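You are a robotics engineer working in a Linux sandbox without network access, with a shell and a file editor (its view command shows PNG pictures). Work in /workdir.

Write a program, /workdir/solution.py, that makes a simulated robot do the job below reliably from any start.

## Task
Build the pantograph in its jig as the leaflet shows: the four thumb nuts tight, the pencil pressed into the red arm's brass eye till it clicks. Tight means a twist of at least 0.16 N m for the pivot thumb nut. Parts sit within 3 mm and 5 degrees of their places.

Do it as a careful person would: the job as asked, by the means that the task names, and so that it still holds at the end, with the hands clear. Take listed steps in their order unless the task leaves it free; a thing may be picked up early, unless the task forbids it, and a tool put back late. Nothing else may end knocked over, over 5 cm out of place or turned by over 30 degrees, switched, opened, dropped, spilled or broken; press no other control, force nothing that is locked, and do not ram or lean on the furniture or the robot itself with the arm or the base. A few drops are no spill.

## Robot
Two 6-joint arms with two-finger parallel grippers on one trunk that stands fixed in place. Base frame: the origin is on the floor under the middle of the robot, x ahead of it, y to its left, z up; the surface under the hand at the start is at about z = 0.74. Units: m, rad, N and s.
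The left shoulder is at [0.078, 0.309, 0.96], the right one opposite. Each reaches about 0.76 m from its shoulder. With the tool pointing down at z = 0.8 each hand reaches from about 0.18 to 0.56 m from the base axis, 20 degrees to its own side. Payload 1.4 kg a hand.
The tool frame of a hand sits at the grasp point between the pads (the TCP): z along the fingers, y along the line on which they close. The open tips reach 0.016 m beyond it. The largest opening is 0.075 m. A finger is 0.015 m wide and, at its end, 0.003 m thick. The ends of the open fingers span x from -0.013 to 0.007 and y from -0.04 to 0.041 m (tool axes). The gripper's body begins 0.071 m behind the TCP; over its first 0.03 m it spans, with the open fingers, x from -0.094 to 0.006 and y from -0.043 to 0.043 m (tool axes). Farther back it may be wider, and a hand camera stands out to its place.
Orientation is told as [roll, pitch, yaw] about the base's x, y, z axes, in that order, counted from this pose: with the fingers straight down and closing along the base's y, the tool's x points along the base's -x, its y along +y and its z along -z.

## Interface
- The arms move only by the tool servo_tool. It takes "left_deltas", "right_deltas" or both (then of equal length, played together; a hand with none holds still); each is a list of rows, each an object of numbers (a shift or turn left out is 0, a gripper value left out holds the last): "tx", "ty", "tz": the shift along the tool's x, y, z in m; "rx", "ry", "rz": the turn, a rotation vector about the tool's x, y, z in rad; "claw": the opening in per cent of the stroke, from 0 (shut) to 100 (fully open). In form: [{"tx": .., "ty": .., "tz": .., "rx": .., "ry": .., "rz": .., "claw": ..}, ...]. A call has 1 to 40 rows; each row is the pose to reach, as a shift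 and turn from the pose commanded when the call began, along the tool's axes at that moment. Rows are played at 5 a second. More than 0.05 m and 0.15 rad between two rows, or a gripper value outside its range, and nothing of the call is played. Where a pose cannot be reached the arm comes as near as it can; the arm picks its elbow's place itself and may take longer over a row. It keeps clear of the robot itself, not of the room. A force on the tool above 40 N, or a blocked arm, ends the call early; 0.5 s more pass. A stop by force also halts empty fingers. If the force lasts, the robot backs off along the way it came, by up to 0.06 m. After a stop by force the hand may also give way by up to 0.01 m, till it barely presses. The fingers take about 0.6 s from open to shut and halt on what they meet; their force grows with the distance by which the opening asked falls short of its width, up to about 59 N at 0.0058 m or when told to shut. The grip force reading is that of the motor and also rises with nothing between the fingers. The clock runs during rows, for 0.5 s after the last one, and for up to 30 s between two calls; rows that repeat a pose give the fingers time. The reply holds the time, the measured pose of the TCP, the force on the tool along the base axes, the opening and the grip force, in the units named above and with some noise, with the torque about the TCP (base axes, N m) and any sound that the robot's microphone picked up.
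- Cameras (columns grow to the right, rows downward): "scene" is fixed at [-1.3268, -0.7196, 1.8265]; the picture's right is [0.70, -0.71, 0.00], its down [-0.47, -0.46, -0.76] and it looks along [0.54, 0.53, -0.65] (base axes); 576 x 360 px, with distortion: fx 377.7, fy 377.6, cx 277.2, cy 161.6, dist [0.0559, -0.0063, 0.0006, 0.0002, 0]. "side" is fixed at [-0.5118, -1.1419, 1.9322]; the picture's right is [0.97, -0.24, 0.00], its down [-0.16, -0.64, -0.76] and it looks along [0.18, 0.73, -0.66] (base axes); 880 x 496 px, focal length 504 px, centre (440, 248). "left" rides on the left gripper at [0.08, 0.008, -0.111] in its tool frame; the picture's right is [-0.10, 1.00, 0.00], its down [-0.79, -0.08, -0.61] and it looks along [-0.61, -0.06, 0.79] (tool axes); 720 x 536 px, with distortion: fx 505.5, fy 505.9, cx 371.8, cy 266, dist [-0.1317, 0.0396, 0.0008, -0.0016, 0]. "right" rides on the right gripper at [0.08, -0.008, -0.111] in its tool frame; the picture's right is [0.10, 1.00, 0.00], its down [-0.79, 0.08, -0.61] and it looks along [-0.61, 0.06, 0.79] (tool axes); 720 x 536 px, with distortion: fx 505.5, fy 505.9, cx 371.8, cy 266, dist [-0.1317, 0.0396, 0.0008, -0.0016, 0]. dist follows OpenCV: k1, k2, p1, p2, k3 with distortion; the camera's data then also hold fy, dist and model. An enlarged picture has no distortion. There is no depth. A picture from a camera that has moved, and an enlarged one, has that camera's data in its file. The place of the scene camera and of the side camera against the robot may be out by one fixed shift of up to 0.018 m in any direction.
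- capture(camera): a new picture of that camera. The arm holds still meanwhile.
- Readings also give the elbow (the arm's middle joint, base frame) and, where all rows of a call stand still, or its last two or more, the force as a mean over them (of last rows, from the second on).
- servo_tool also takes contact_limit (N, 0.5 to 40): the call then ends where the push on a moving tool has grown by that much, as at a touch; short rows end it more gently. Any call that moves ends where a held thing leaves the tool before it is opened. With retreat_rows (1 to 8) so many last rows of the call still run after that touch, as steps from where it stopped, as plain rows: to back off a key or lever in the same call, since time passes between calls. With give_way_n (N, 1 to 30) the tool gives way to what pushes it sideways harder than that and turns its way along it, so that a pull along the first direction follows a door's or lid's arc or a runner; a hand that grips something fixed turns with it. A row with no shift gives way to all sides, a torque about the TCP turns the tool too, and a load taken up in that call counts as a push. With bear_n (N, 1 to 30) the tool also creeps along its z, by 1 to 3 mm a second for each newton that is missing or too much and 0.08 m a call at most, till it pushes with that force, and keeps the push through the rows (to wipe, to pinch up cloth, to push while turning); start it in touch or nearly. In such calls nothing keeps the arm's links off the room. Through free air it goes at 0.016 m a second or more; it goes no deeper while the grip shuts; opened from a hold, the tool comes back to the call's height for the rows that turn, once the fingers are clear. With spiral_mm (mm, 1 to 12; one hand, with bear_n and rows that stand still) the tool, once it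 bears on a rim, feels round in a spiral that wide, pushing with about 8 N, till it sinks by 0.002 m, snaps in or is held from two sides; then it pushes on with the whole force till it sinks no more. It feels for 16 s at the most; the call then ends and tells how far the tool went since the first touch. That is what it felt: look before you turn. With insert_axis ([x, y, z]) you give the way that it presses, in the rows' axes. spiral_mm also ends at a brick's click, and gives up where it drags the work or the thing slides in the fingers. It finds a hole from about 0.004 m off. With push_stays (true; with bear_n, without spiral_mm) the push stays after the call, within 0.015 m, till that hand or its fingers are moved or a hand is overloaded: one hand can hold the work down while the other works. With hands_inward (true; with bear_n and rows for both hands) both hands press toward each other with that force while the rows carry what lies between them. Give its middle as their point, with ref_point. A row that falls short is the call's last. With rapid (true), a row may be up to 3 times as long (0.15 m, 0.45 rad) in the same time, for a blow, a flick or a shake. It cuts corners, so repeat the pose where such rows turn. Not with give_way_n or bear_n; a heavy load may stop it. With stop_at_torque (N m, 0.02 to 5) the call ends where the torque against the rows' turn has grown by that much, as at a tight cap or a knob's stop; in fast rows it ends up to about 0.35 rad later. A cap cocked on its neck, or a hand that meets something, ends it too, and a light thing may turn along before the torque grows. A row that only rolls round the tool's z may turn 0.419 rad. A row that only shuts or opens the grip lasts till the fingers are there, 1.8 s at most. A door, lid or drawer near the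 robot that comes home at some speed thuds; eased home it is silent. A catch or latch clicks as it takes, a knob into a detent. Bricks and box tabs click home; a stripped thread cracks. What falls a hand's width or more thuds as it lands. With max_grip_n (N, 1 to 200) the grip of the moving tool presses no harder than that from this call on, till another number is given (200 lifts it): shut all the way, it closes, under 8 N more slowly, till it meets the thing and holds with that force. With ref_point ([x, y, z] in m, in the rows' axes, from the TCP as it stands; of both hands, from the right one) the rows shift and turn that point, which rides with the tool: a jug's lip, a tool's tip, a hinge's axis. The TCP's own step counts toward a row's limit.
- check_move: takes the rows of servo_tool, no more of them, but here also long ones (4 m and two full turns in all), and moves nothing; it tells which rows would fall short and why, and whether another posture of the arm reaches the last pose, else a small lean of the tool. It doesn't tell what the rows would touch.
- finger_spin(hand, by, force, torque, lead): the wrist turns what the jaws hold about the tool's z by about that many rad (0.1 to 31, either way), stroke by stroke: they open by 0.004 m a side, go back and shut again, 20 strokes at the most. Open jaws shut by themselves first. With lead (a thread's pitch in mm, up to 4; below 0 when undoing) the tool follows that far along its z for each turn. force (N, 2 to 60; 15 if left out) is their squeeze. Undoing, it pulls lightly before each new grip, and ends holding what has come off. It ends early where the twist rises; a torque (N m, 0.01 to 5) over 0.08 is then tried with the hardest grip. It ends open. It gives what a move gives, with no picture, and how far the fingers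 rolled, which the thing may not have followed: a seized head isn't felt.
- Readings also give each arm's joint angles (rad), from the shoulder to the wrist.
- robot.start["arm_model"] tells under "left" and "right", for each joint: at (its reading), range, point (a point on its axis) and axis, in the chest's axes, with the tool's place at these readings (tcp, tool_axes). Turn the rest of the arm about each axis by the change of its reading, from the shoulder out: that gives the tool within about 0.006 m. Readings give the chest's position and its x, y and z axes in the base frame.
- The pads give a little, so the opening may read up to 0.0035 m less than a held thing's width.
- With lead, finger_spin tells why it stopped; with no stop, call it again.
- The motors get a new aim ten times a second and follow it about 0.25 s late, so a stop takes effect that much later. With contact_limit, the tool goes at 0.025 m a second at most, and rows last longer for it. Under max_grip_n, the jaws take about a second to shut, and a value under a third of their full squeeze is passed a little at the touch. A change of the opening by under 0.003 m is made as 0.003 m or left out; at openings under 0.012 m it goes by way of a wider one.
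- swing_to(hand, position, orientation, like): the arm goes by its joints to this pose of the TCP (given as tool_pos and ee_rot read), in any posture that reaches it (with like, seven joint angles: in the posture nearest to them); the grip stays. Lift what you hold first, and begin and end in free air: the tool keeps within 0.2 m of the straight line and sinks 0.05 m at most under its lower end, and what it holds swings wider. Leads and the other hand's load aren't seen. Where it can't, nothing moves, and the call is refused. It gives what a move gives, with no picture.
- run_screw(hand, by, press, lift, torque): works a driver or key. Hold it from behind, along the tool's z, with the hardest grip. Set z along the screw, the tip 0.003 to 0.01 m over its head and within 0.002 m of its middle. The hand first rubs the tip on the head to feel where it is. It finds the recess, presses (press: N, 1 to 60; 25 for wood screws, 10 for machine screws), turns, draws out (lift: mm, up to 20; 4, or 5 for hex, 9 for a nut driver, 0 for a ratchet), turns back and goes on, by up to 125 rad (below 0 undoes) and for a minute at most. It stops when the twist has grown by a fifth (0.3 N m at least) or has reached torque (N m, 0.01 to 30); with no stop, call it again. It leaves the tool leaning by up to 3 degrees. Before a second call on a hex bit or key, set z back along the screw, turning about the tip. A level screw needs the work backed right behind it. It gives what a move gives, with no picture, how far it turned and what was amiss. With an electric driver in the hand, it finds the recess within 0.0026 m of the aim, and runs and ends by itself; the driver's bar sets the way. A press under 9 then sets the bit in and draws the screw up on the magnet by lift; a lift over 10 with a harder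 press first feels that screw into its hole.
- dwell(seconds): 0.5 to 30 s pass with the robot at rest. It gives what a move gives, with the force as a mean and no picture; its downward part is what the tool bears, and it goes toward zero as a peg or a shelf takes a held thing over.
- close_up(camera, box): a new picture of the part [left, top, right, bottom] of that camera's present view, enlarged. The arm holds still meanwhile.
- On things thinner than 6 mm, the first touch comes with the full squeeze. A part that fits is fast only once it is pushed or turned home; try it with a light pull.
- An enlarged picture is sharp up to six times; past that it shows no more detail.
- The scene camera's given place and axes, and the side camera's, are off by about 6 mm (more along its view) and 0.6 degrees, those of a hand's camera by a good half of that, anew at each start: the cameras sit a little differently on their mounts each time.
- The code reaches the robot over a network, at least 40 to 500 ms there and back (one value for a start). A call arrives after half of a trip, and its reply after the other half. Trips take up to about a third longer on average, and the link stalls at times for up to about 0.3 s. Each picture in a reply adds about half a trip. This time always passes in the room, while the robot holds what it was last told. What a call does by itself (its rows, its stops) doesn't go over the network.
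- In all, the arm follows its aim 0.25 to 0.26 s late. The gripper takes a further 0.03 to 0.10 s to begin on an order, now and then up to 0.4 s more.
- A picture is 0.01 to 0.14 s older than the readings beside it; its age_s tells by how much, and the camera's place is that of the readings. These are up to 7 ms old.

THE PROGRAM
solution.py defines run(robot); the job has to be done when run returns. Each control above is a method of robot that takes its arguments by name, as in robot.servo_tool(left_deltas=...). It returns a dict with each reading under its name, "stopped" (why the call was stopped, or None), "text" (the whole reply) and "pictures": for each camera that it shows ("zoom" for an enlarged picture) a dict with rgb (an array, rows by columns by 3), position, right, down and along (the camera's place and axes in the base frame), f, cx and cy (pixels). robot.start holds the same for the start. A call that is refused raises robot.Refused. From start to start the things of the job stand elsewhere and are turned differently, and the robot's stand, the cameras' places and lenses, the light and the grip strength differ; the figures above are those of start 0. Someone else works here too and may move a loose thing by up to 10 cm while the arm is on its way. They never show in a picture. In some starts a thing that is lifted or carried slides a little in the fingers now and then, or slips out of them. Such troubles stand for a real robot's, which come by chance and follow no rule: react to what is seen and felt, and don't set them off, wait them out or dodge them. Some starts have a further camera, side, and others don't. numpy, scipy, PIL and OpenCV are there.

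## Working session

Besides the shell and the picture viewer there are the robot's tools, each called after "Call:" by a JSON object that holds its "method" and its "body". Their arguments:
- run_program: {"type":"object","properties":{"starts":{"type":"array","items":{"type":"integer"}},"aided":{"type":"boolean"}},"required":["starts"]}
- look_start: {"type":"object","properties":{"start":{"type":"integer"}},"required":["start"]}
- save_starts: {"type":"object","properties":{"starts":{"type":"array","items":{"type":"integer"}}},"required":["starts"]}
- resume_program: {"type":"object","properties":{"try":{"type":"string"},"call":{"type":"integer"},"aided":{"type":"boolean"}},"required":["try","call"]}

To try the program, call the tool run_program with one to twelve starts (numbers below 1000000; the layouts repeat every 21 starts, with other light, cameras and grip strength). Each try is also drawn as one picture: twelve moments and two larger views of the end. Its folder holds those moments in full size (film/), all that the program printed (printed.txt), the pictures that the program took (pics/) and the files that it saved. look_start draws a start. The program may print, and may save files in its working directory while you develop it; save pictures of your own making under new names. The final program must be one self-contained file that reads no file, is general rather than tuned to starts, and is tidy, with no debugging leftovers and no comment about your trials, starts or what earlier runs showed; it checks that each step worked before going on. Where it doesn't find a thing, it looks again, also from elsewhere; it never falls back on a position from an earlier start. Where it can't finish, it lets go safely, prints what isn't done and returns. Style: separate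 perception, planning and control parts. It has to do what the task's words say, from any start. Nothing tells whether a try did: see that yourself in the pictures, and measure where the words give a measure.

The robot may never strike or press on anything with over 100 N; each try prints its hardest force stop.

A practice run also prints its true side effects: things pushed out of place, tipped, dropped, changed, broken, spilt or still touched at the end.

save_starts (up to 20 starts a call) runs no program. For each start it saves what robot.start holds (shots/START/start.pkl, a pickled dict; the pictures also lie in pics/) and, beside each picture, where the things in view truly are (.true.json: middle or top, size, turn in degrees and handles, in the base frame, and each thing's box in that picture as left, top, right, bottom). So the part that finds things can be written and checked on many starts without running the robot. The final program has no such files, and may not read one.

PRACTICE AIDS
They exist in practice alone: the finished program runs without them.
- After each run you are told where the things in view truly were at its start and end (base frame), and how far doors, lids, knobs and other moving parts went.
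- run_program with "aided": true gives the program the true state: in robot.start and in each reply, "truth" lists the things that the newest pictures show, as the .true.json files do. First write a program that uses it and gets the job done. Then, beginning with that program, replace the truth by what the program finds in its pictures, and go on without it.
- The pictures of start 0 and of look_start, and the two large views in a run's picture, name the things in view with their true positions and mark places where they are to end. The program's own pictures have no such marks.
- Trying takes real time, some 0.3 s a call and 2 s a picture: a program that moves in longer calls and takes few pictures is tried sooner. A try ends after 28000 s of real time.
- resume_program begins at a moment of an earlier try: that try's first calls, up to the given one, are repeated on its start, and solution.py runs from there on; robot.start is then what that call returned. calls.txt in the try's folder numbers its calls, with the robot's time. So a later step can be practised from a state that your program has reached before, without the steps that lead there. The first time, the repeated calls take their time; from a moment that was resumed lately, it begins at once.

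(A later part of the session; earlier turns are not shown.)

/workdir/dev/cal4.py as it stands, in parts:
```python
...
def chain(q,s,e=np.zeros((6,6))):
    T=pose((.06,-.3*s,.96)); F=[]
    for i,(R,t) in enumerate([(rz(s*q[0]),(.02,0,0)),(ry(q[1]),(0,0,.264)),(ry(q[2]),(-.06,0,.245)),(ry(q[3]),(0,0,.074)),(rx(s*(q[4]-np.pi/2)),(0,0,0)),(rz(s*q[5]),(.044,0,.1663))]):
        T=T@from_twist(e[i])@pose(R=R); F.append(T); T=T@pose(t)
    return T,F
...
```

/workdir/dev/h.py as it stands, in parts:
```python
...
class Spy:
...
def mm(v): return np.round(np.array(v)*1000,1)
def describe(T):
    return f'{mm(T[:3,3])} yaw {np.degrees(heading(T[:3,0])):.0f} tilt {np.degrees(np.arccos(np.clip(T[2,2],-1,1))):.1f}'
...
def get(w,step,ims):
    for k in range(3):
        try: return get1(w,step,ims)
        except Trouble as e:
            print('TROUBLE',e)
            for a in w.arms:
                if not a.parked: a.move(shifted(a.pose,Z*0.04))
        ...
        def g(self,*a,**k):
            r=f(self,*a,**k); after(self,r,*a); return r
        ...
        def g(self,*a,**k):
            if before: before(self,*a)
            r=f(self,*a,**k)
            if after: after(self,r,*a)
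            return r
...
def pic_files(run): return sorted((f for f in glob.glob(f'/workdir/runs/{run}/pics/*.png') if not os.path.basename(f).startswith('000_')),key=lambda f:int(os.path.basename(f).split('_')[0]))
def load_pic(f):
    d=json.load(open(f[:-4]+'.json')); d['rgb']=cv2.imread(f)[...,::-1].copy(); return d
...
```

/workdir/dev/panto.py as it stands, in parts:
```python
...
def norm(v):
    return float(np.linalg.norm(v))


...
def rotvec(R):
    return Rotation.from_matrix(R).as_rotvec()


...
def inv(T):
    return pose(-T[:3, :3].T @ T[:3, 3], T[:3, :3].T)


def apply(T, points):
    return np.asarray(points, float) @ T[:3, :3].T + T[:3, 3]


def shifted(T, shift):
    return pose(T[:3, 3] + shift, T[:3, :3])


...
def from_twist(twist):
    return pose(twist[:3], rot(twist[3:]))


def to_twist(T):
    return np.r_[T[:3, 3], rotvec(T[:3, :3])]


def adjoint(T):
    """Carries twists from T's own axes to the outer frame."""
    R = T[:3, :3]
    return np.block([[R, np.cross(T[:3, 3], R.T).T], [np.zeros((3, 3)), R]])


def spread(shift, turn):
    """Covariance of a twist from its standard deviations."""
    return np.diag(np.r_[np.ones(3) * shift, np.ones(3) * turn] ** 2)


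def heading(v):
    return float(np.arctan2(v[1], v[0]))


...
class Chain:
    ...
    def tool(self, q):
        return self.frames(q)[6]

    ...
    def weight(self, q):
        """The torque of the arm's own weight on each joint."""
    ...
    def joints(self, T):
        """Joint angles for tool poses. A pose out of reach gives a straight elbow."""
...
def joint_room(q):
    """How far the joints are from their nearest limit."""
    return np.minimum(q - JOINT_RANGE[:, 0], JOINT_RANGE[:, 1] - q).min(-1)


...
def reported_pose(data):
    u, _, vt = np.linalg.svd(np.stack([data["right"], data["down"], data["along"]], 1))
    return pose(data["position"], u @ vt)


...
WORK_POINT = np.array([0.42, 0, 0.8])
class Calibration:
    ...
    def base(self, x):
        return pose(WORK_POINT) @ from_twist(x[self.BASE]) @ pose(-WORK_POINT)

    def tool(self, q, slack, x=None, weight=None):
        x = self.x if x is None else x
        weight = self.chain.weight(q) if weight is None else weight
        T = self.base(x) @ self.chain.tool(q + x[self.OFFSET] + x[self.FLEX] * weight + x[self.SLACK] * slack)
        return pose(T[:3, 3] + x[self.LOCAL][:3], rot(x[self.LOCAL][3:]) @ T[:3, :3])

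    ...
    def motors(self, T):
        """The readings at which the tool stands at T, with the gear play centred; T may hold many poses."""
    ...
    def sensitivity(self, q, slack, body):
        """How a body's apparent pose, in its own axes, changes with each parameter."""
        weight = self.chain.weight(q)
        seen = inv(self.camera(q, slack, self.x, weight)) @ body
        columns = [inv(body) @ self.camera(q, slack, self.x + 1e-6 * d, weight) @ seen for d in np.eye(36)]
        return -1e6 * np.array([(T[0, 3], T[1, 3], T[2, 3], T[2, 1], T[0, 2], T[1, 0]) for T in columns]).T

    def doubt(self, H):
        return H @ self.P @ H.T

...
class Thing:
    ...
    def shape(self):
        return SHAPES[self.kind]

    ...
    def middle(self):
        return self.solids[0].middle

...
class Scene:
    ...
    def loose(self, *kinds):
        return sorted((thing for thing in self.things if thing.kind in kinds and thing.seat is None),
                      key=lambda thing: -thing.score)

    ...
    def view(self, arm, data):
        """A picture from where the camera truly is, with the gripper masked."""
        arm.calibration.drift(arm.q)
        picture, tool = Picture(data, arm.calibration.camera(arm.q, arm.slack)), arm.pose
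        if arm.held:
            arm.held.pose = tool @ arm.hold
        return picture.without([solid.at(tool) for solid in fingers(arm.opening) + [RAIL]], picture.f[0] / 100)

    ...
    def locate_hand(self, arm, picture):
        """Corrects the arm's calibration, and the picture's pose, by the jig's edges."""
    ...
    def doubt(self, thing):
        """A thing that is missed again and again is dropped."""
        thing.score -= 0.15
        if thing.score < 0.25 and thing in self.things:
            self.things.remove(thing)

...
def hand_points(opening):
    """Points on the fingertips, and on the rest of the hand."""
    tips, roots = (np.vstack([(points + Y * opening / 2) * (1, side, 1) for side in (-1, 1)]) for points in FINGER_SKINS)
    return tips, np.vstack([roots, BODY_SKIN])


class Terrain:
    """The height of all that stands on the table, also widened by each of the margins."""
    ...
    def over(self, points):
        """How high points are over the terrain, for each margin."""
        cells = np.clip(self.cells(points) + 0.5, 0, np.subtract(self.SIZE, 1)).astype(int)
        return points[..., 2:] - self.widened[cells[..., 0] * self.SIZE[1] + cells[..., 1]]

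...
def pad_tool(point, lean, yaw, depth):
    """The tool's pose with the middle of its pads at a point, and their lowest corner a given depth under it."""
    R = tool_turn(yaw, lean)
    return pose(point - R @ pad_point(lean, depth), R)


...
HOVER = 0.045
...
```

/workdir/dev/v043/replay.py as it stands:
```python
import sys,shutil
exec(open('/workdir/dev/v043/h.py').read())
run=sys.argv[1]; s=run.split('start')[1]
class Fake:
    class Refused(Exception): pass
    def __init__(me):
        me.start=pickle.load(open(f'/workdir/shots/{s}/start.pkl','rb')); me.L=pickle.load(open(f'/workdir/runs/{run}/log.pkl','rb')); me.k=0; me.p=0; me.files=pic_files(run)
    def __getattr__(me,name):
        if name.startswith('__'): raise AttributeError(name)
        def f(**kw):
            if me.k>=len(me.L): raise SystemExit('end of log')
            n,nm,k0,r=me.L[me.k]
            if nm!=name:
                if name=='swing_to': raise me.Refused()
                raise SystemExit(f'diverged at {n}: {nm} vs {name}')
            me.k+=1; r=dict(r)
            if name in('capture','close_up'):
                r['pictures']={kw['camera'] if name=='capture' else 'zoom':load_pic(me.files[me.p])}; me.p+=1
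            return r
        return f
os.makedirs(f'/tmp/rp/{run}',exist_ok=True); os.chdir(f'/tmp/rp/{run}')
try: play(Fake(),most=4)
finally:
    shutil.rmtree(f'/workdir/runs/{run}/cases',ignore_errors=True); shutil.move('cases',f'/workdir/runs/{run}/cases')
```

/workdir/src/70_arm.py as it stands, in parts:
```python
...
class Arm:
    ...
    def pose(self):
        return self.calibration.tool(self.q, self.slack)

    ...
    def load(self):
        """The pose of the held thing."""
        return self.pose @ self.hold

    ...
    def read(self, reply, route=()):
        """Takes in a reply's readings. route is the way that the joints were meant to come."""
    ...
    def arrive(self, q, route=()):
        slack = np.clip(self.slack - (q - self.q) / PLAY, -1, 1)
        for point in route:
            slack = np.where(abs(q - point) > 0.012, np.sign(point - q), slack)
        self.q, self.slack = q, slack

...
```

View /workdir/m2.png

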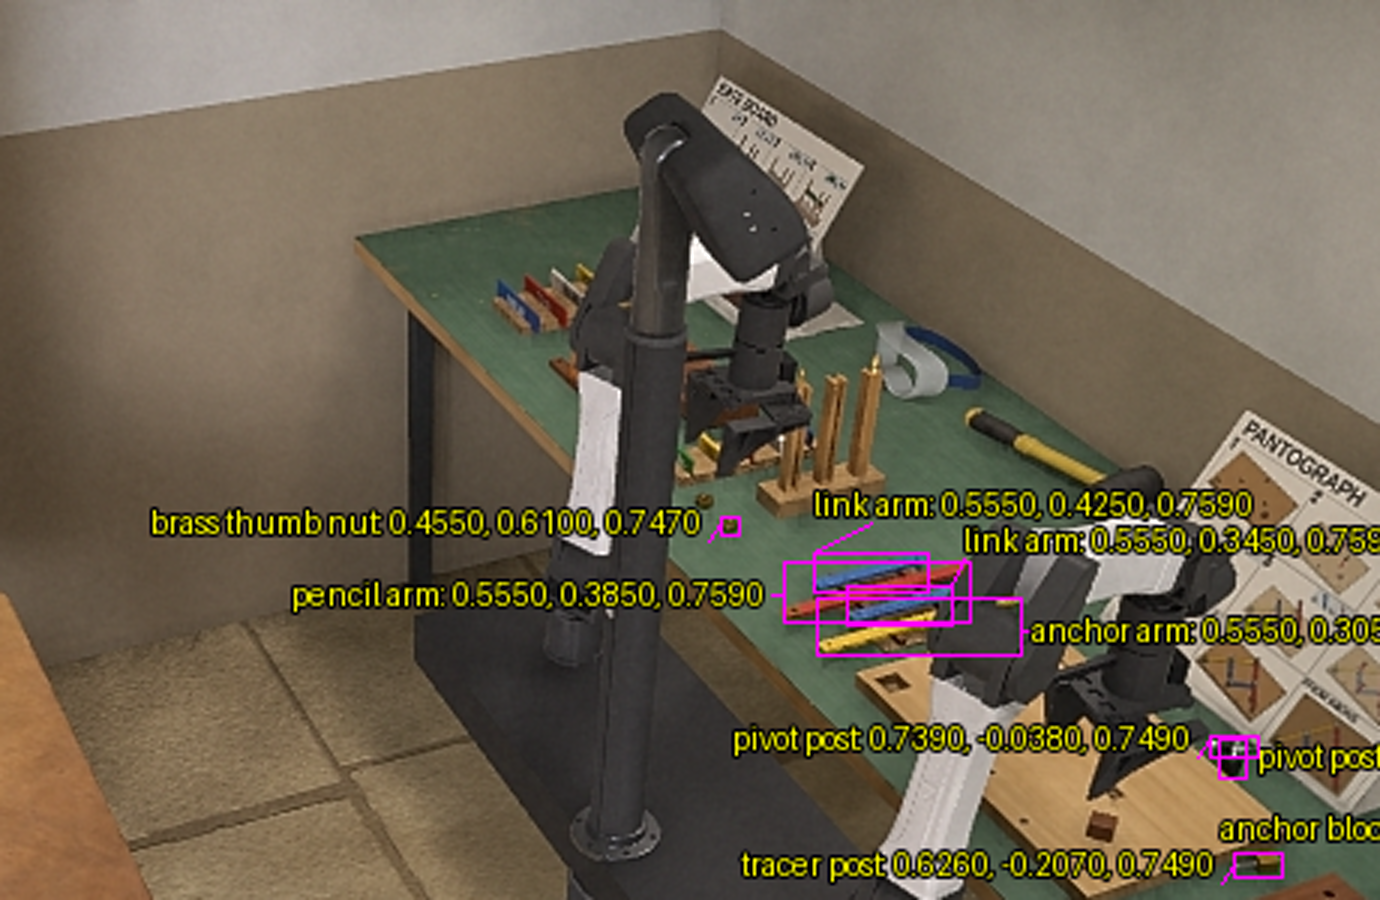

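```bash
cd /workdir; cat > dev/p3.py <<'E'
exec(open('/workdir/dev/h.py').read())
run,ck,kind=sys.argv[1:4]
n,job=pickle.load(open(f'/workdir/runs/{run}/ck_{ck}.pkl','rb')); S=job.scene
t=max(S.loose(kind),key=lambda t:t.middle[0]); print(describe(t.pose))
ter=Terrain(S,t); arm=job.arms[0]
print('cal',np.round(arm.calibration.x[:6]*1000),np.round(arm.calibration.x[18:24]*1000))
az=heading(t.middle-arm.chain.shoulder)
np.set_printoptions(precision=2)
for h,depth in ((0.045,0.009),(0.05,0.006),(0.04,0.007),(0.042,0.005)):
  if h>t.shape.corners[:,2].max(): continue
  for lean in np.radians([54,58,62,65,68,71,75]):
    T=pad_tool(apply(t.pose,Z*h),lean,az,depth); q=arm.calibration.motors(T)
    tips,body=hand_points(0.018)
    print(h,round(np.degrees(lean)),'q',q,'room',round(joint_room(q),2),'up',round(joint_room(arm.calibration.motors(shifted(T,Z*HOVER))),2),'tips',mm(ter.over(apply(T,tips)).min(0)),'body',mm(ter.over(apply(T,body)).min(0)))
E
python dev/p3.py 047_start44 122 'pivot post'; ls runs/047_start46/ck*; python dev/p3.py 047_start46 33 'anchor block'
```

```text
[ 742.9 -103.7  739.8] yaw 35 tilt 0.6
cal [-10.   4. -31. -85. -11. -55.] [-35.  10.  -0.  -3. -12. -93.]
0.045 54 q [0.29 1.55 0.27 0.49 1.5  0.  ] room -0.26 up -0.26 tips [35.8 35.8 35.8 35.8 35.8] body [19.6 19.6 19.6 19.6 19.6]
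0.045 58 q [0.28 1.57 0.27 0.39 1.5  0.01] room -0.26 up -0.26 tips [35.8 35.8 35.8 35.8 35.8] body [8.2 8.2 8.2 8.2 8.2]
0.045 62 q [0.28 1.6  0.27 0.3  1.49 0.01] room -0.26 up -0.26 tips [36. 36. 36. 36. 36.] body [-3.2 -3.2 -3.2 -3.2 -3.2]
0.045 65 q [0.28 1.62 0.27 0.23 1.49 0.02] room -0.26 up -0.26 tips [36.1 36.1 36.1 36.1 36.1] body [-11.6 -11.6 -11.6 -11.6 -11.6]
0.045 68 q [0.28 1.64 0.27 0.15 1.49 0.02] room -0.26 up -0.26 tips [36.2 36.2 36.2 36.2 36.2] body [-20. -20. -20. -20. -20.]
0.045 71 q [0.28 1.66 0.27 0.08 1.49 0.03] room -0.26 up -0.26 tips [36.3 36.3 36.3 36.3 36.3] body [-28.3 -28.3 -28.3 -28.3 -28.3]
0.045 75 q [ 0.28  1.69  0.27 -0.02  1.48  0.03] room -0.26 up -0.26 tips [36.2 36.2 36.2 36.2 36.2] body [-31.9 -39.3 -39.3 -39.3 -39.3]
0.05 54 q [0.29 1.54 0.27 0.5  1.5  0.  ] room -0.26 up -0.26 tips [43.8 43.8 43.8 43.8 43.8] body [27.6 27.6 27.6 27.6 27.6]
0.05 58 q [0.28 1.56 0.27 0.41 1.5  0.01] room -0.26 up -0.26 tips [43.8 43.8 43.8 43.8 43.8] body [16.2 16.2 16.2 16.2 16.2]
0.05 62 q [0.28 1.58 0.27 0.31 1.49 0.01] room -0.26 up -0.26 tips [43.8 43.8 43.8 43.8 43.8] body [4.7 4.7 4.7 4.7 4.7]
0.05 65 q [0.28 1.6  0.27 0.24 1.49 0.02] room -0.26 up -0.26 tips [43.8 43.8 43.8 43.8 43.8] body [-3.9 -3.9 -3.9 -3.9 -3.9]
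0.05 68 q [0.28 1.62 0.27 0.17 1.49 0.02] room -0.26 up -0.26 tips [43.8 43.8 43.8 43.8 43.8] body [-12.3 -12.3 -12.3 -12.3 -12.3]
0.05 71 q [0.28 1.64 0.27 0.09 1.49 0.03] room -0.26 up -0.26 tips [43.8 43.8 43.8 43.8 43.8] body [-20.7 -20.7 -20.7 -20.7 -20.7]
0.05 75 q [ 0.28  1.68  0.27 -0.01  1.48  0.03] room -0.26 up -0.26 tips [43.8 43.8 43.8 43.8 43.8] body [-24.4 -31.8 -31.8 -31.8 -31.8]
0.04 54 q [0.29 1.55 0.27 0.48 1.5  0.  ] room -0.26 up -0.26 tips [32.8 32.8 32.8 32.8 32.8] body [16.6 16.6 16.6 16.6 16.6]
0.04 58 q [0.28 1.58 0.27 0.39 1.5  0.01] room -0.26 up -0.26 tips [32.8 32.8 32.8 32.8 32.8] body [5.2 5.2 5.2 5.2 5.2]
0.04 62 q [0.28 1.6  0.27 0.29 1.49 0.01] room -0.26 up -0.26 tips [32.8 32.8 32.8 32.8 32.8] body [-6.3 -6.3 -6.3 -6.3 -6.3]
0.04 65 q [0.28 1.62 0.27 0.22 1.49 0.02] room -0.26 up -0.26 tips [32.8 32.8 32.8 32.8 32.8] body [-14.9 -14.9 -14.9 -14.9 -14.9]
0.04 68 q [0.28 1.64 0.27 0.15 1.49 0.02] room -0.26 up -0.26 tips [32.9 32.9 32.9 32.9 32.9] body [-23.3 -23.3 -23.3 -23.3 -23.3]
0.04 71 q [0.28 1.66 0.27 0.07 1.49 0.03] room -0.26 up -0.26 tips [32.9 32.9 32.9 32.9 32.9] body [-31.7 -31.7 -31.7 -31.7 -31.7]
0.04 75 q [ 0.28  1.7   0.27 -0.03  1.48  0.03] room -0.26 up -0.26 tips [32.9 32.9 32.9 32.9 32.9] body [-35.3 -42.6 -42.6 -42.6 -42.6]
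0.042 54 q [0.29 1.55 0.27 0.49 1.5  0.  ] room -0.26 up -0.26 tips [36.8 36.8 36.8 36.8 36.8] body [20.6 20.6 20.6 20.6 20.6]
0.042 58 q [0.28 1.57 0.27 0.4  1.5  0.01] room -0.26 up -0.26 tips [36.8 36.8 36.8 36.8 36.8] body [9.2 9.2 9.2 9.2 9.2]
0.042 62 q [0.28 1.59 0.27 0.3  1.49 0.01] room -0.26 up -0.26 tips [36.8 36.8 36.8 36.8 36.8] body [-2.3 -2.3 -2.3 -2.3 -2.3]
0.042 65 q [0.28 1.61 0.27 0.23 1.49 0.02] room -0.26 up -0.26 tips [36.8 36.8 36.8 36.8 36.8] body [-10.9 -10.9 -10.9 -10.9 -10.9]
0.042 68 q [0.28 1.63 0.27 0.15 1.49 0.02] room -0.26 up -0.26 tips [36.8 36.8 36.8 36.8 36.8] body [-19.3 -19.3 -19.3 -19.3 -19.3]
0.042 71 q [0.28 1.66 0.27 0.08 1.49 0.03] room -0.26 up -0.26 tips [36.8 36.8 36.8 36.8 36.8] body [-27.7 -27.7 -27.7 -27.7 -27.7]
0.042 75 q [ 0.28  1.69  0.27 -0.02  1.48  0.03] room -0.26 up -0.26 tips [36.7 36.7 36.7 36.7 36.7] body [-31.4 -38.8 -38.8 -38.8 -38.8]
runs/047_start46/ck_116.pkl
runs/047_start46/ck_120.pkl
runs/047_start46/ck_124.pkl
runs/047_start46/ck_33.pkl
runs/047_start46/ck_66.pkl
runs/047_start46/ck_90.pkl
[ 810.2 -268.5  739.5] yaw 30 tilt 1.0
cal [ -1.  -5.   0.  -7. -11.  41.] [ 0. -3.  1. -9. -7.  1.]
0.045 54 q [ 0.05  1.56  0.23  0.39  1.58 -0.03] room -0.3 up -0.3 tips [35.5 35.5 35.5 35.5 35.5] body [40.8 40.8 40.8 22.1 21.1]
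0.045 58 q [ 0.05  1.58  0.23  0.3   1.58 -0.03] room -0.3 up -0.3 tips [35.5 35.5 35.5 35.5 35.5] body [29.3 29.3 29.3 10.6  9.3]
0.045 62 q [ 0.05  1.61  0.23  0.21  1.58 -0.03] room -0.3 up -0.3 tips [35.6 35.6 35.6 35.6 35.6] body [17.9 17.9 17.9 -0.8 -2.1]
0.045 65 q [ 0.05  1.63  0.23  0.13  1.58 -0.03] room -0.3 up -0.3 tips [35.7 35.7 35.7 35.7 35.7] body [  9.5   9.5   9.5  -9.2 -10.5]
0.045 68 q [ 0.05  1.65  0.23  0.06  1.58 -0.03] room -0.3 up -0.3 tips [35.8 35.8 35.8 35.8 35.8] body [  1.1   1.1   1.1 -17.6 -18.9]
0.045 71 q [ 0.05  1.63  0.33 -0.07  1.58 -0.03] room -0.2 up -0.07 tips [35.9 35.9 35.9 35.9 35.9] body [ -7.2  -7.2  -7.2 -25.9 -27.2]
0.045 75 q [ 0.05  1.55  0.56 -0.28  1.58 -0.03] room 0.03 up 0.11 tips [35.9 35.9 35.9 35.9 35.9] body [-18.2 -18.2 -18.2 -36.9 -38.2]
0.04 54 q [ 0.05  1.57  0.23  0.39  1.58 -0.03] room -0.3 up -0.3 tips [32.5 32.5 32.5 32.5 32.5] body [37.8 37.8 37.8 19.1 18.1]
0.04 58 q [ 0.05  1.59  0.23  0.3   1.58 -0.03] room -0.3 up -0.3 tips [32.5 32.5 32.5 32.5 32.5] body [26.3 26.3 26.3  7.6  7.5]
0.04 62 q [ 0.05  1.61  0.23  0.2   1.58 -0.03] room -0.3 up -0.3 tips [32.5 32.5 32.5 32.5 32.5] body [14.8 14.8 14.8 -3.9 -5.2]
0.04 65 q [ 0.05  1.64  0.23  0.13  1.58 -0.03] room -0.3 up -0.3 tips [32.5 32.5 32.5 32.5 32.5] body [  6.3   6.3   6.3 -12.5 -13.7]
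0.04 68 q [ 0.05  1.66  0.23  0.05  1.58 -0.03] room -0.3 up -0.3 tips [32.5 32.5 32.5 32.5 32.5] body [ -2.2  -2.2  -2.2 -20.9 -22.2]
0.04 71 q [ 0.05  1.68  0.23 -0.02  1.58 -0.03] room -0.3 up -0.09 tips [32.5 32.5 32.5 32.5 32.5] body [-10.5 -10.5 -10.5 -29.3 -30.5]
0.04 75 q [ 0.05  1.57  0.53 -0.28  1.58 -0.03] room -0.0 up 0.1 tips [32.5 32.5 32.5 32.5 32.5] body [-21.5 -21.5 -21.5 -40.2 -41.5]
0.042 54 q [ 0.05  1.56  0.23  0.4   1.58 -0.03] room -0.3 up -0.3 tips [36.5 36.5 36.5 36.5 36.5] body [41.8 41.8 41.8 23.1 22.1]
0.042 58 q [ 0.05  1.58  0.23  0.3   1.58 -0.03] room -0.3 up -0.3 tips [36.5 36.5 36.5 36.5 36.5] body [30.3 30.3 30.3 11.6 11.5]
0.042 62 q [ 0.05  1.61  0.23  0.21  1.58 -0.03] room -0.3 up -0.3 tips [36.5 36.5 36.5 36.5 36.5] body [18.8 18.8 18.8  0.1 -1.2]
0.042 65 q [ 0.05  1.63  0.23  0.13  1.58 -0.03] room -0.3 up -0.3 tips [36.5 36.5 36.5 36.5 36.5] body [10.3 10.3 10.3 -8.5 -9.7]
0.042 68 q [ 0.05  1.65  0.23  0.06  1.58 -0.03] room -0.3 up -0.3 tips [36.5 36.5 36.5 36.5 36.5] body [  1.8   1.8   1.8 -16.9 -18.2]
0.042 71 q [ 0.05  1.63  0.32 -0.06  1.58 -0.03] room -0.21 up -0.08 tips [36.5 36.5 36.5 36.5 36.5] body [ -6.6  -6.6  -6.6 -25.3 -26.6]
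0.042 75 q [ 0.05  1.56  0.53 -0.27  1.58 -0.03] room 0.0 up 0.1 tips [36.4 36.4 36.4 36.4 36.4] body [-17.7 -17.7 -17.7 -36.4 -37.7]
```

```bash
cd /workdir; cat dev/replay.py dev/rp2.py | head -90; cat > dev/k2.py <<'E'
exec(open('/workdir/dev/h.py').read())
JIGS=[(.342,-.02),(.342,.03),(.392,.13),(.392,.08),(.442,-.02),(.342,-.02),(.442,.03),(.342,-.02),(.442,.13),(.342,-.02),(.392,.03),(.342,-.07),(.392,-.02),(.342,.23),(.392,.08),(.442,.13),(.392,.08),(.342,.33),(.392,.08),(.392,-.02),(.392,.03)]
for run in sorted(glob.glob('/workdir/runs/047*'))+sorted(glob.glob('/workdir/runs/043*')):
    fs=sorted(glob.glob(run+'/ck_*.pkl'),key=lambda f:int(f.split('_')[-1][:-4]))
    s=int(run.split('start')[1])%21
    for f in (fs[0],fs[-1]) if fs else ():
        try: n,job=pickle.load(open(f,'rb'))
        except Exception as e: print(e); continue
        S=job.scene; true=pose((*JIGS[s],0.76)); txt=f'{run[-7:]} {n:4d}'
        for a in job.arms:
            c=a.calibration; J=inv(c.base(c.x))@S.jig
            txt+=f' | {a.name[0]} jig err {np.round(mm(J[:3,3]-true[:3,3])).astype(int)} {np.round(rotvec(J[:3,:3])*1000).astype(int)} off {np.round(c.x[:6]*1000).astype(int)}'
        print(txt)
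E
python dev/k2.py
```

```text
import sys,shutil
exec(open('/workdir/dev/h.py').read())
run=sys.argv[1]; s=run.split('start')[1]
class Fake:
    class Refused(Exception): pass
    def __init__(me):
        me.start=pickle.load(open(f'/workdir/shots/{s}/start.pkl','rb')); me.L=pickle.load(open(f'/workdir/runs/{run}/log.pkl','rb')); me.k=0; me.p=0; me.files=pic_files(run)
    def __getattr__(me,name):
        if name.startswith('__'): raise AttributeError(name)
        def f(**kw):
            if me.k>=len(me.L): raise SystemExit('end of log')
            n,nm,k0,r=me.L[me.k]
            if nm!=name:
                if name=='swing_to': raise me.Refused()
                raise SystemExit(f'diverged at {n}: {nm} vs {name}')
            me.k+=1; r=dict(r)
            if name in('capture','close_up'):
                r['pictures']={kw['camera'] if name=='capture' else 'zoom':load_pic(me.files[me.p])}; me.p+=1
            return r
        return f
os.makedirs(f'/tmp/rp/{run}',exist_ok=True); os.chdir(f'/tmp/rp/{run}')
try: play(Fake(),most=4)
finally:
    shutil.rmtree(f'/workdir/runs/{run}/cases',ignore_errors=True); shutil.move('cases',f'/workdir/runs/{run}/cases')
exec(open('/workdir/dev/h.py').read())
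for ck in ('021_start1/ck_prep','021_start1/ck_right','021_start1/ck_tracer','021_start1/ck_lower_link','023_start1/ck_upper_link','031_start1/ck_on_far_nut'):
    n,w=pickle.load(open(f'runs/{ck}.pkl','rb'))
    for a in w.arms: print(ck,a.name,mm(a.q).round(),'aim-q',mm(a.aim-a.q).round(),mm(a.lead(a.q,1)).round(),mm(a.lead(a.q,-1)).round())
for d in ('021_start1','023_start1','031_start1'):
    for n,nm,kw,r in pickle.load(open(f'runs/{d}/log.pkl','rb')):
        e=[l for l in r.get('text','').split('\n') if 'reach' in l]
        if e: print(d,n,len(kw.get('left_deltas',kw.get('right_deltas',[]))),e)
start33   69 | r jig err [-10   1  -2] [3 8 1] off [ 6 -4  3 29  5  1] | l jig err [ 8  3 -2] [-8 10  5] off [ -4  -2  -2 -40   7 -37]
start33 1072 | r jig err [-11   1   0] [ 1 11  2] off [ 7  1 -9 36  8  2] | l jig err [ 8  4 -4] [-5 13  6] off [ -4   2   4 -42  10 -36]
start34   69 | r jig err [-25  -6  -2] [-7 26 -4] off [-3  9 -1 93 15 -8] | l jig err [-9  7  1] [ 4  7 14] off [ -1  -4 -13  50  38 -19]
start34  664 | r jig err [-25  -6  -2] [-7 26 -4] off [-3  9 -1 93 15 -8] | l jig err [-11   7  -3] [ 6 12 11] off [ -1   4   4  35  39 -21]
start35   49 | r jig err [-18  -4   0] [ 4 10 -3] off [ -1  -8  19  48  19 -57] | l jig err [6 2 1] [-2  5  5] off [  2  -9  -7 -21  19  20]
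start35  844 | r jig err [-16  -3   1] [ 3 11 -2] off [ -1   3  -1  62  20 -57] | l jig err [ 4  2 -4] [ 1 12  4] off [  2  -3   2 -30  21  19]
start36   55 | r jig err [11 -4 -6] [ 4 18 -8] off [ -5  -1   9 -54   3 -39] | l jig err [-4 -5 -2] [ 0 10 -4] off [  2   2  -9  14 -16  55]
start36  929 | r jig err [12 -4 -4] [ 4 19 -9] off [ -6   6  -7 -44   3 -39] | l jig err [-6 -6 -5] [-1 15 -7] off [  3   4   1   5 -17  54]
start37   67 | r jig err [-12   5  -2] [ 3 21  1] off [ -2  -7   8  17 -30  41] | l jig err [-5  2  1] [-2  3  7] off [ 1 -6 -4 28 21  9]
start37 1162 | r jig err [-12   4  -3] [ 1 23  1] off [ -3  -4  18  15 -29  41] | l jig err [-7  3 -3] [1 9 7] off [ 1  2  3 20 23  8]
start38  119 | r jig err [ 3  4 -1] [ 5 13  7] off [  0   5  -6 -30 -21  -3] | l jig err [ 4 -1  0] [ 2 15 -4] off [  0   1 -21  -9  -7  11]
start38  556 | r jig err [ 2  3 -1] [ 4 14  6] off [  0   6  -7 -29 -21  -2] | l jig err [ 3 -1 -6] [ 2 19 -4] off [  0   9  -4 -30  -6   9]
start39   67 | r jig err [-21   1   2] [ 6 14 -1] off [  2  -9  16  61 -12 -54] | l jig err [3 4 1] [-3  7 10] off [ -3  -9  -6  -4  13 -33]
start39  194 | r jig err [-20   2   2] [ 6 14  0] off [  3  -2  16  68 -10 -54] | l jig err [ 2  4 -3] [-2  9 10] off [ -4  -6   9 -17  13 -33]
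start40   33 | r jig err [ 4  3 -1] [ 7  5 -1] off [ -2  -9  -2 -22 -20 -11] | l jig err [-7  2  0] [-7  5 14] off [  2 -13  14  30  29  26]
start40 1003 | r jig err [ 1  1 -4] [ 0 16  1] off [ -3   1  -7 -21 -17 -14] | l jig err [-9  3 -2] [-3 12 11] off [ 2 -4  4 35 30 23]
start41   69 | r jig err [ 8  5 -4] [8 7 9] off [  7 -13  14 -69 -20 -32] | l jig err [ 9  7 -4] [ 0 12 10] off [ -1   0  -7 -28  36 -22]
start41  358 | r jig err [ 6  4 -3] [ 6  9 12] off [  7 -13  11 -62 -19 -34] | l jig err [ 8  7 -6] [ 1 15  9] off [  0   5  -4 -32  37 -22]
start44   67 | r jig err [30 -2 -7] [ 3 12 -8] off [  -8    2    0 -118  -11  -54] | l jig err [ -1 -14   1] [ -4   4 -14] off [  9   0 -16   6 -39 106]
start44  141 | r jig err [33 -3  4] [  1  13 -10] off [-11   3 -42 -72 -11 -54] | l jig err [ -2 -14  -2] [ -3   5 -16] off [  9   2  -8  -4 -38 104]
start46   33 | r jig err [ 1  4 -1] [ 9  7 -4] off [ -1  -5   0  -7 -11  41] | l jig err [-8  2  0] [-2  6  3] off [ -1 -15  13  22   6  10]
start46  124 | r jig err [ 0  3 -4] [ 5 13 -3] off [-1 10 -5 -2 -9 40] | l jig err [-8  2  0] [-2  6  3] off [ -1 -15  13  22   6  10]
start48   69 | r jig err [15  9 -2] [5 4 1] off [  4  -7   0 -67 -24 106] | l jig err [ 4 15 -2] [ 6  7 14] off [ -2  -6  -5   4  65 -55]
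start48  176 | r jig err [16 10  2] [3 5 3] off [  5   0 -22 -48 -22 105] | l jig err [ 4 14 -1] [ 6  9 14] off [ -3  -1  -9   9  64 -56]
_start0   69 | r jig err [0 0 2] [ 3  6 -2] off [  8 -14  -6   1  22  18] | l jig err [ 5 -4 -1] [-9 15 -1] off [-10  -1  -8 -29 -63 -76]
_start0 1024 | r jig err [-1  0 -1] [ 0 12  0] off [ 7 -4  0 -8 22 16] | l jig err [ 5 -4 -4] [-6 16 -2] off [-11   3   3 -36 -60 -78]
_start1   49 | r jig err [5 6 0] [5 9 9] off [  0 -15  -6 -37 -35   6] | l jig err [ 5 -4  1] [-8  3  4] off [  1 -11  -5 -18 -13  11]
_start1  391 | r jig err [4 5 0] [ 3 13 10] off [  0  -7 -17 -36 -33   5] | l jig err [ 4 -3  1] [-7  2  3] off [  1 -15  -3 -21 -10  11]
start10   67 | r jig err [-10  -2   2] [-1  9 -4] off [  3 -11  -1  36  15  19] | l jig err [-1  6  0] [-2  8  9] off [ -1  -8   3   4  27 -19]
start10 1274 | r jig err [-9 -2 -2] [-3 11 -3] off [ 4  0  1 28 17 19] | l jig err [-2  6 -3] [-2 11  9] off [ -1  -3  13  -4  28 -19]
start11   37 | r jig err [10  0 -2] [ 2  3 -4] off [ -2  -9  -1 -41   3  40] | l jig err [-4  4  1] [-6 11 17] off [  1 -10   6  26  39  14]
start11  935 | r jig err [ 9  0 -2] [ 0  6 -3] off [ -1  -8  -2 -40   6  41] | l jig err [-5  5 -2] [-3 15 16] off [ 1 -3  8 20 41 14]
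_start2   67 | r jig err [27 -1 -6] [ 3 12 -3] off [  -3    6   -4 -113  -11  -54] | l jig err [ -2 -12   1] [ -3   4 -12] off [  6  -1 -13   4 -38 105]
_start2  252 | r jig err [29 -1 -5] [ 2 11 -5] off [  -5    6  -16 -105  -10  -53] | l jig err [ -2 -13  -1] [ -3   5 -13] off [  7   2 -11  -4 -39 104]
_start3   49 | r jig err [-3  4 -4] [ 5 11 -2] off [ -5  -3   9  -6 -25  39] | l jig err [-21  -4  -1] [ 1  2 -3] off [  0  -3   6  82 -11  16]
_start3 1097 | r jig err [-3  4 -1] [ 4 12 -3] off [ -5   1  -5   4 -25  40] | l jig err [-25  -4  -2] [ 3 12 -6] off [  1   5   0  89 -10  15]
_start4   33 | r jig err [ 0  4 -1] [ 7  7 -3] off [  0  -6  -2  -3 -10  40] | l jig err [-7  1 -3] [-1  7  3] off [  0 -10  10  20   7  11]
_start4  337 | r jig err [-3  3 -3] [ 2 16 -1] off [ 0 10 -5  1 -9 39] | l jig err [-7  1 -3] [-1  7  3] off [  0 -10  10  20   7  11]
_start5   69 | r jig err [7 4 0] [ 6  7 -2] off [ -2 -12  -3 -31 -14  74] | l jig err [-10  -4   3] [-7  9  0] off [ -1  -9   2  30 -26  -7]
_start5  418 | r jig err [ 6  4 -2] [ 4 10  0] off [ -2 -10   0 -35 -12  74] | l jig err [-10  -4   0] [-8  9  1] off [ -1  -6  14  18 -25  -6]
_start6   69 | r jig err [15  9 -2] [4 3 1] off [  4  -8   3 -69 -24 107] | l jig err [ 4 14 -1] [ 5  6 15] off [ -2  -6  -6   4  64 -54]
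_start6  196 | r jig err [16  8 -4] [4 3 0] off [  3  -4   6 -77 -23 107] | l jig err [ 3 14 -1] [ 5  7 14] off [ -2  -3  -5   6  63 -55]
_start7   69 | r jig err [ 1 -1  5] [ 4 10 -1] off [  2 -20 -13   3  -4 -75] | l jig err [-8  6  4] [-6 11 13] off [ -5  -8   0  42  25 -47]
_start7 1000 | r jig err [ 2 -2 -2] [ 1 17 -2] off [ -1  -4   0 -17  -3 -76] | l jig err [-8  7  3] [-4 12 13] off [ -5  -6  -4  44  27 -48]
_start8   49 | r jig err [-10   2  -2] [ 9 19 -6] off [ 0 -1 12 20  0 18] | l jig err [ 2  0 -2] [-2 10 -2] off [ -1   1 -11  -2  -5 -15]
_start8  940 | r jig err [-10   2  -2] [ 8 21 -7] off [ 0  4  5 24  1 18] | l jig err [ 0  0 -3] [-1 16 -3] off [  0   5 -10  -3  -3 -15]
_start9   69 | r jig err [-16  -4   1] [ 7 20 -6] off [  -9   -6    5   48  -23 -114] | l jig err [-14  -8   3] [-7  8 -6] off [  0  -6  -1  42 -40  37]
_start9  958 | r jig err [-16  -4   1] [ 6 24 -3] off [  -9    3   -4   55  -23 -117] | l jig err [-15  -8   1] [-4 10 -9] off [  0  -4  -1  41 -38  34]
```

```bash
cd /workdir; cat > dev/k3.py <<'E'
"""Collects jig fixes (joint readings, camera pose against the jig, information) from a run's log."""
exec(open('/workdir/dev/h.py').read())
class Fake:
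    class Refused(Exception): pass
for run in sys.argv[1:]:
    s=int(run.split('start')[1]); R=f'/workdir/runs/{run}'
    L=pickle.load(open(R+'/log.pkl','rb')); files=pic_files(run)
    cks=sorted((int(f.split('_')[-1][:-4]),f) for f in glob.glob(R+'/ck_*.pkl'))
    if not cks: continue
    n0,job=pickle.load(open(cks[0][1],'rb')); S=job.scene
    arms={a.name:a for a in job.arms}; out=[]; p=0; k=0
    for a in job.arms: a.held=None; a.calibration.P[30:,30:]*=4
    for n,name,kw,r in L:
        while k<len(cks) and cks[k][0]<n:
            S.things=pickle.load(open(cks[k][1],'rb'))[1].scene.things; k+=1
        if name in('capture','close_up'):
            p+=1; a=arms[kw['camera']]
            if name!='capture': continue
            d=load_pic(files[p-1]); a.arrive(a.chain.joints(reported_pose(d)@inv(a.calibration.mount)))
            pic=S.view(a,d); cam=pic.pose.copy(); c=a.calibration
            H=c.sensitivity(a.q,a.slack,S.jig); cov=c.doubt(H)+spread(0.0001,0.0003)
            if S.locate_hand(a,pic):
                f=c.last_fix; miss=to_twist(inv(S.jig)@f.pose)
                out.append(dict(n=n,arm=a.name,q=a.q.copy(),slack=a.slack.copy(),prior=inv(cam)@S.jig,I=f.information,b=(f.information+np.linalg.inv(cov))@miss,miss=miss,support=f.support,count=f.count,opening=a.opening))
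        else:
            a=arms[kw.get('hand') or ('left' if 'left_deltas' in kw else 'right')]; a.read(r)
    pickle.dump(dict(fixes=out,arms={a.name:(a.chain,a.calibration.mount,a.calibration.x) for a in job.arms}),open(f'/workdir/dev/fix/{run}.pkl','wb'))
    print(run,len(out),flush=True)
E
mkdir -p dev/fix; export OMP_NUM_THREADS=1 OPENBLAS_NUM_THREADS=1; (python dev/k3.py 047_start33 047_start34 047_start35 047_start36 047_start44 047_start48 043_start0 043_start3 043_start9 > /tmp/k3a.txt 2>&1 &) ; time python dev/k3.py 047_start37 047_start38 047_start39 047_start40 047_start41 043_start7 043_start8 043_start10 043_start11; cat /tmp/k3a.txt
```

```text
047_start37 154
047_start38 198
047_start39 47
047_start40 127
047_start41 135
043_start7 103
043_start8 103
043_start10 159
043_start11 112
047_start33 148
047_start34 131
047_start35 108
047_start36 116
047_start44 36
047_start48 62
043_start0 146
043_start3 119
043_start9 122
real	0m50.384s
user	0m48.016s
sys	0m0.828s
```

```bash
cd /workdir; cat > dev/k4.py <<'E'
exec(open('/workdir/dev/h.py').read())
from scipy.optimize import least_squares
JIGS=[(.342,-.02),(.342,.03),(.392,.13),(.392,.08),(.442,-.02),(.342,-.02),(.442,.03),(.342,-.02),(.442,.13),(.342,-.02),(.392,.03),(.342,-.07),(.392,-.02),(.342,.23),(.392,.08),(.442,.13),(.392,.08),(.342,.33),(.392,.08),(.392,-.02),(.392,.03)]
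def load(run,name):
    D=pickle.load(open(f'/workdir/dev/fix/{run}.pkl','rb')); chain,mount,x=D['arms'][name]
    F=[f for f in D['fixes'] if f['arm']==name and f['support']>0.75]; keep=[]
    for f in F:
        if any(norm(f['q']-g['q'])<0.12 for g in keep): continue
        reg=np.linalg.inv(spread(0.02,0.05)); C=np.linalg.inv(f['I']+reg); z=C@(f['b']-reg@(-f['miss'])*0+reg@f['miss'])
        f['Z']=f['prior']@from_twist(z)   # jig in the camera's frame
        A=adjoint(f['Z']); Ccam=A@C@A.T
        B=adjoint(inv(mount)); Ccam=Ccam+B@spread(0.0004,0.001)@B.T
        f['W']=np.linalg.inv(np.linalg.cholesky(Ccam)); f['w']=chain.weight(f['q']); keep.append(f)
    return chain,mount,x,keep,pose((*JIGS[int(run.split('start')[1])%21],0.76))
def fitmodel(run,name,model,sig,x0=None):
    chain,mount,xk,F,jig=load(run,name); cam=mount@from_twist(xk[24:30]); sig=np.array(sig,float)/1000
    x0=np.zeros(len(sig)) if x0 is None else np.array(x0)/1000
    def res(u):
        x=x0+u*sig; out=[]
        for f in F:
            T=model(chain,f,x)@cam
            out.append(f['W']@to_twist(f['Z']@inv(inv(T)@jig)))
        return np.r_[np.concatenate(out),u]
    r=least_squares(res,np.zeros(len(sig)),loss='soft_l1',f_scale=2,max_nfev=12)
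    return x0+r.x*sig,np.sqrt(np.mean(r.fun[:-len(sig)]**2)),len(F)
SL=np.array([3.7,.9,0,0,2,1.4])/1000
def joints(f,x): return f['q']+x[:6]+x[6:12]*f['w']+SL*f['slack']
def A(chain,f,x): return chain.tool(joints(f,x))@from_twist(x[12:18])
def Abase(chain,f,x): return pose(WORK_POINT)@from_twist(x[18:24])@pose(-WORK_POINT)@A(chain,f,x)
FLEX0=[0,.6,.3,3,3,0]; FS=[.1,3,3,20,20,.1]
if __name__=='__main__':
  for run in sys.argv[1:]:
    for name in('right','left'):
        print(run,name)
        for label,model,sig in (('joints wide',A,[200]*6+FS+[1.5,1.5,1.5,3,3,3]),('joints+tool',A,[200]*6+FS+[10,10,10,100,100,100]),('joints+base',Abase,[200]*6+FS+[1.5,1.5,1.5,3,3,3]+[40,40,8,7,7,50])):
            x,rms,n=fitmodel(run,name,model,sig,[0]*6+FLEX0+[0]*(len(sig)-12))
            print(f'  {label:12s} n{n} rms {rms:.2f}',*[np.round(x[k:k+6]*1000,1) for k in range(0,len(x),6)])
E
export OMP_NUM_THREADS=1 OPENBLAS_NUM_THREADS=1; (python dev/k4.py 047_start34 047_start35 > /tmp/a.txt &) ; python dev/k4.py 043_start3 043_start9; sleep 3; cat /tmp/a.txt
```

```text
043_start3 right
  joints wide  n20 rms 3.01 [ -9.6 -17.2   8.5   1.  -17.7  30.2] [0.  1.3 0.6 5.2 3.9 0. ] [ 0.1 -0.1 -0.1 -0.1 -0.1  0. ]
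  joints+tool  n20 rms 2.81 [ -6.9  -7.6  -6.2   4.3 -17.7  21.4] [-0.   0.8  2.3  4.2 11.8  0. ] [ 0.1 -1.2 -1.4  0.3 -2.9 10.9]
  joints+base  n20 rms 1.06 [ -5.9  15.6  -9.7   0.9 -24.2  40.3] [-0.  -0.   2.2  7.5 18.6  0. ] [ 1.3 -0.1  0.2 -0.9  0.1  0. ] [  2.8  -3.6   5.8  -3.2 -14.7   4.9]
043_start3 left
  joints wide  n63 rms 6.96 [-22.9  95.2 -90.7 106.9  -4.5  -1.7] [  0.   -2.7   0.6  10.8 -33.4  -0. ] [ 0.1  0.8 -3.1  2.3  5.3 -0.1]
  joints+tool  n63 rms 6.86 [-23.3  98.8 -88.   97.5  -3.6  -3.6] [ -0.   -2.8   1.3   6.5 -45.3   0. ] [ 0.4  0.4 -5.6  4.3  8.4 -1. ]
  joints+base  n63 rms 1.76 [-13.5  15.7  -6.7  84.6  -8.6  15.7] [ 0.   0.3  2.8  8.1 14.5 -0. ] [ 0.2  0.2  0.1  0.9 -0.9 -0. ] [ 20.8  -1.1   6.6  -5.  -16.4  -9.3]
043_start9 right
  joints wide  n64 rms 6.44 [  -9.8   77.   -68.5   63.7   -9.1 -122.3] [  0.   -2.1  -0.1  13.  -20.1   0. ] [ 1.2  0.9 -2.5 -0.4  5.5 -0.2]
  joints+tool  n64 rms 6.44 [ -9.8  76.7 -69.5  63.   -9.3 -98.5] [  0.   -2.1   0.2  12.2 -18.4   0. ] [  1.1  -0.1  -2.7  -0.2   5.6 -24. ]
  joints+base  n64 rms 2.32 [  -8.6  -23.8   18.4   42.8  -19.4 -117.2] [ 0.   1.5  0.8 11.2  5.7 -0. ] [ 0.5 -0.1 -0.1  0.2 -0.1 -0. ] [15.3  5.  -1.8 -7.3 -8.5  3.8]
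043_start9 left
  joints wide  n37 rms 3.99 [-22.   20.1 -16.6  43.8 -27.5  19.9] [-0.  -0.3  0.5  7.3  7.7 -0. ] [-2.1  0.5 -0.8  3.3  0.6 -0.1]
  joints+tool  n37 rms 3.99 [-22.   20.2 -16.   43.5 -27.3  15.1] [ 0.  -0.3  0.4  7.2  7.9  0. ] [-2.1  0.3 -1.   3.6  0.6 -4.9]
  joints+base  n37 rms 1.33 [-11.8  -3.8 -14.1  51.8 -39.4  36.5] [ 0.   1.1  1.8  7.6 -4.9 -0. ] [-0.7  1.2 -0.7  0.1  0.3 -0.2] [  9.4   3.6  -1.8   3.5 -13.1  -5.9]
047_start34 right
  joints wide  n15 rms 7.28 [ -16.4  110.7 -125.   134.2   26.1  -27. ] [ 0.  -3.1 -0.1 14.7  8.6  0. ] [-0.7 -1.4  0.5 -0.8 -0.2  0.2]
  joints+tool  n15 rms 7.17 [  -9.2  144.7 -185.9  174.2   25.6  -30.8] [-0.  -5.   2.9 20.6 49.2 -0. ] [ -0.4  -4.5   6.6  -2.4 -10.9   9.5]
  joints+base  n15 rms 1.78 [-7.2 17.6 -7.7 98.4 15.8 -7.1] [-0.  -0.8  0.8 17.1  5.8  0. ] [ 0.5 -0.4 -1.1 -0.  -1.7  0.1] [ 23.1   6.8  -0.4   3.4 -22.8   9. ]
047_start34 left
  joints wide  n68 rms 4.25 [ 15.7  27.6 -41.7  43.8  34.4 -16.1] [ 0.  -0.7  3.  12.9 -6.7  0. ] [-2.2  0.1 -1.2 -0.3 -0.5 -0. ]
  joints+tool  n68 rms 4.25 [ 15.7  27.8 -41.8  43.7  34.3 -13.7] [-0.  -0.7  3.  12.8 -6.9 -0. ] [-2.2  0.2 -1.3 -0.3 -0.6  2.4]
  joints+base  n68 rms 1.76 [  8.4 -18.2  10.   35.1  38.2 -20.1] [-0.   1.4  0.5 11.2  4.2 -0. ] [ 0.2  0.2 -0.2 -0.  -0.4 -0. ] [10.  -4.5  1.2 -3.8 -3.  -2.7]
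047_start35 right
  joints wide  n35 rms 4.90 [ -4.6  51.2 -71.7  77.8  28.2 -64.4] [-0.  -0.   0.7  9.6  6.3  0. ] [-2.9 -2.  -1.3 -0.7  5.6  0.3]
  joints+tool  n35 rms 4.91 [ -4.4  50.5 -69.8  76.5  28.4 -59.4] [0.  0.  0.5 9.4 3.6 0. ] [-2.9 -2.3 -1.5 -0.8  6.2 -4.6]
  joints+base  n35 rms 1.84 [ -3.2   3.   -0.3  62.7  20.9 -56.3] [-0.   0.7  0.7  9.2 26.8 -0. ] [-0.7  0.4 -0.9  0.1 -2.  -0.1] [ 15.4   4.3   1.2  -1.7 -13.3   5.3]
047_start35 left
  joints wide  n42 rms 2.22 [ 11.2 -35.4  27.8 -32.8  23.1  23.4] [0.  1.6 0.  7.5 0.4 0. ] [ 1.1  0.6 -0.4 -0.7 -4.1 -0.1]
  joints+tool  n42 rms 2.22 [ 11.2 -35.1  27.6 -32.7  23.1  17.6] [ 0.   1.5  0.   7.4  0.6 -0. ] [ 1.1  0.3 -0.5 -0.8 -4.2 -5.9]
  joints+base  n42 rms 1.24 [  6.7   0.4   3.9 -32.8  21.8  19. ] [ 0.   0.7  1.   7.7  6.5 -0. ] [ 0.3  0.4 -0.5 -0.3  0.4 -0.1] [ -3.9  -0.7   6.   -1.6 -13.3   0.6]
```

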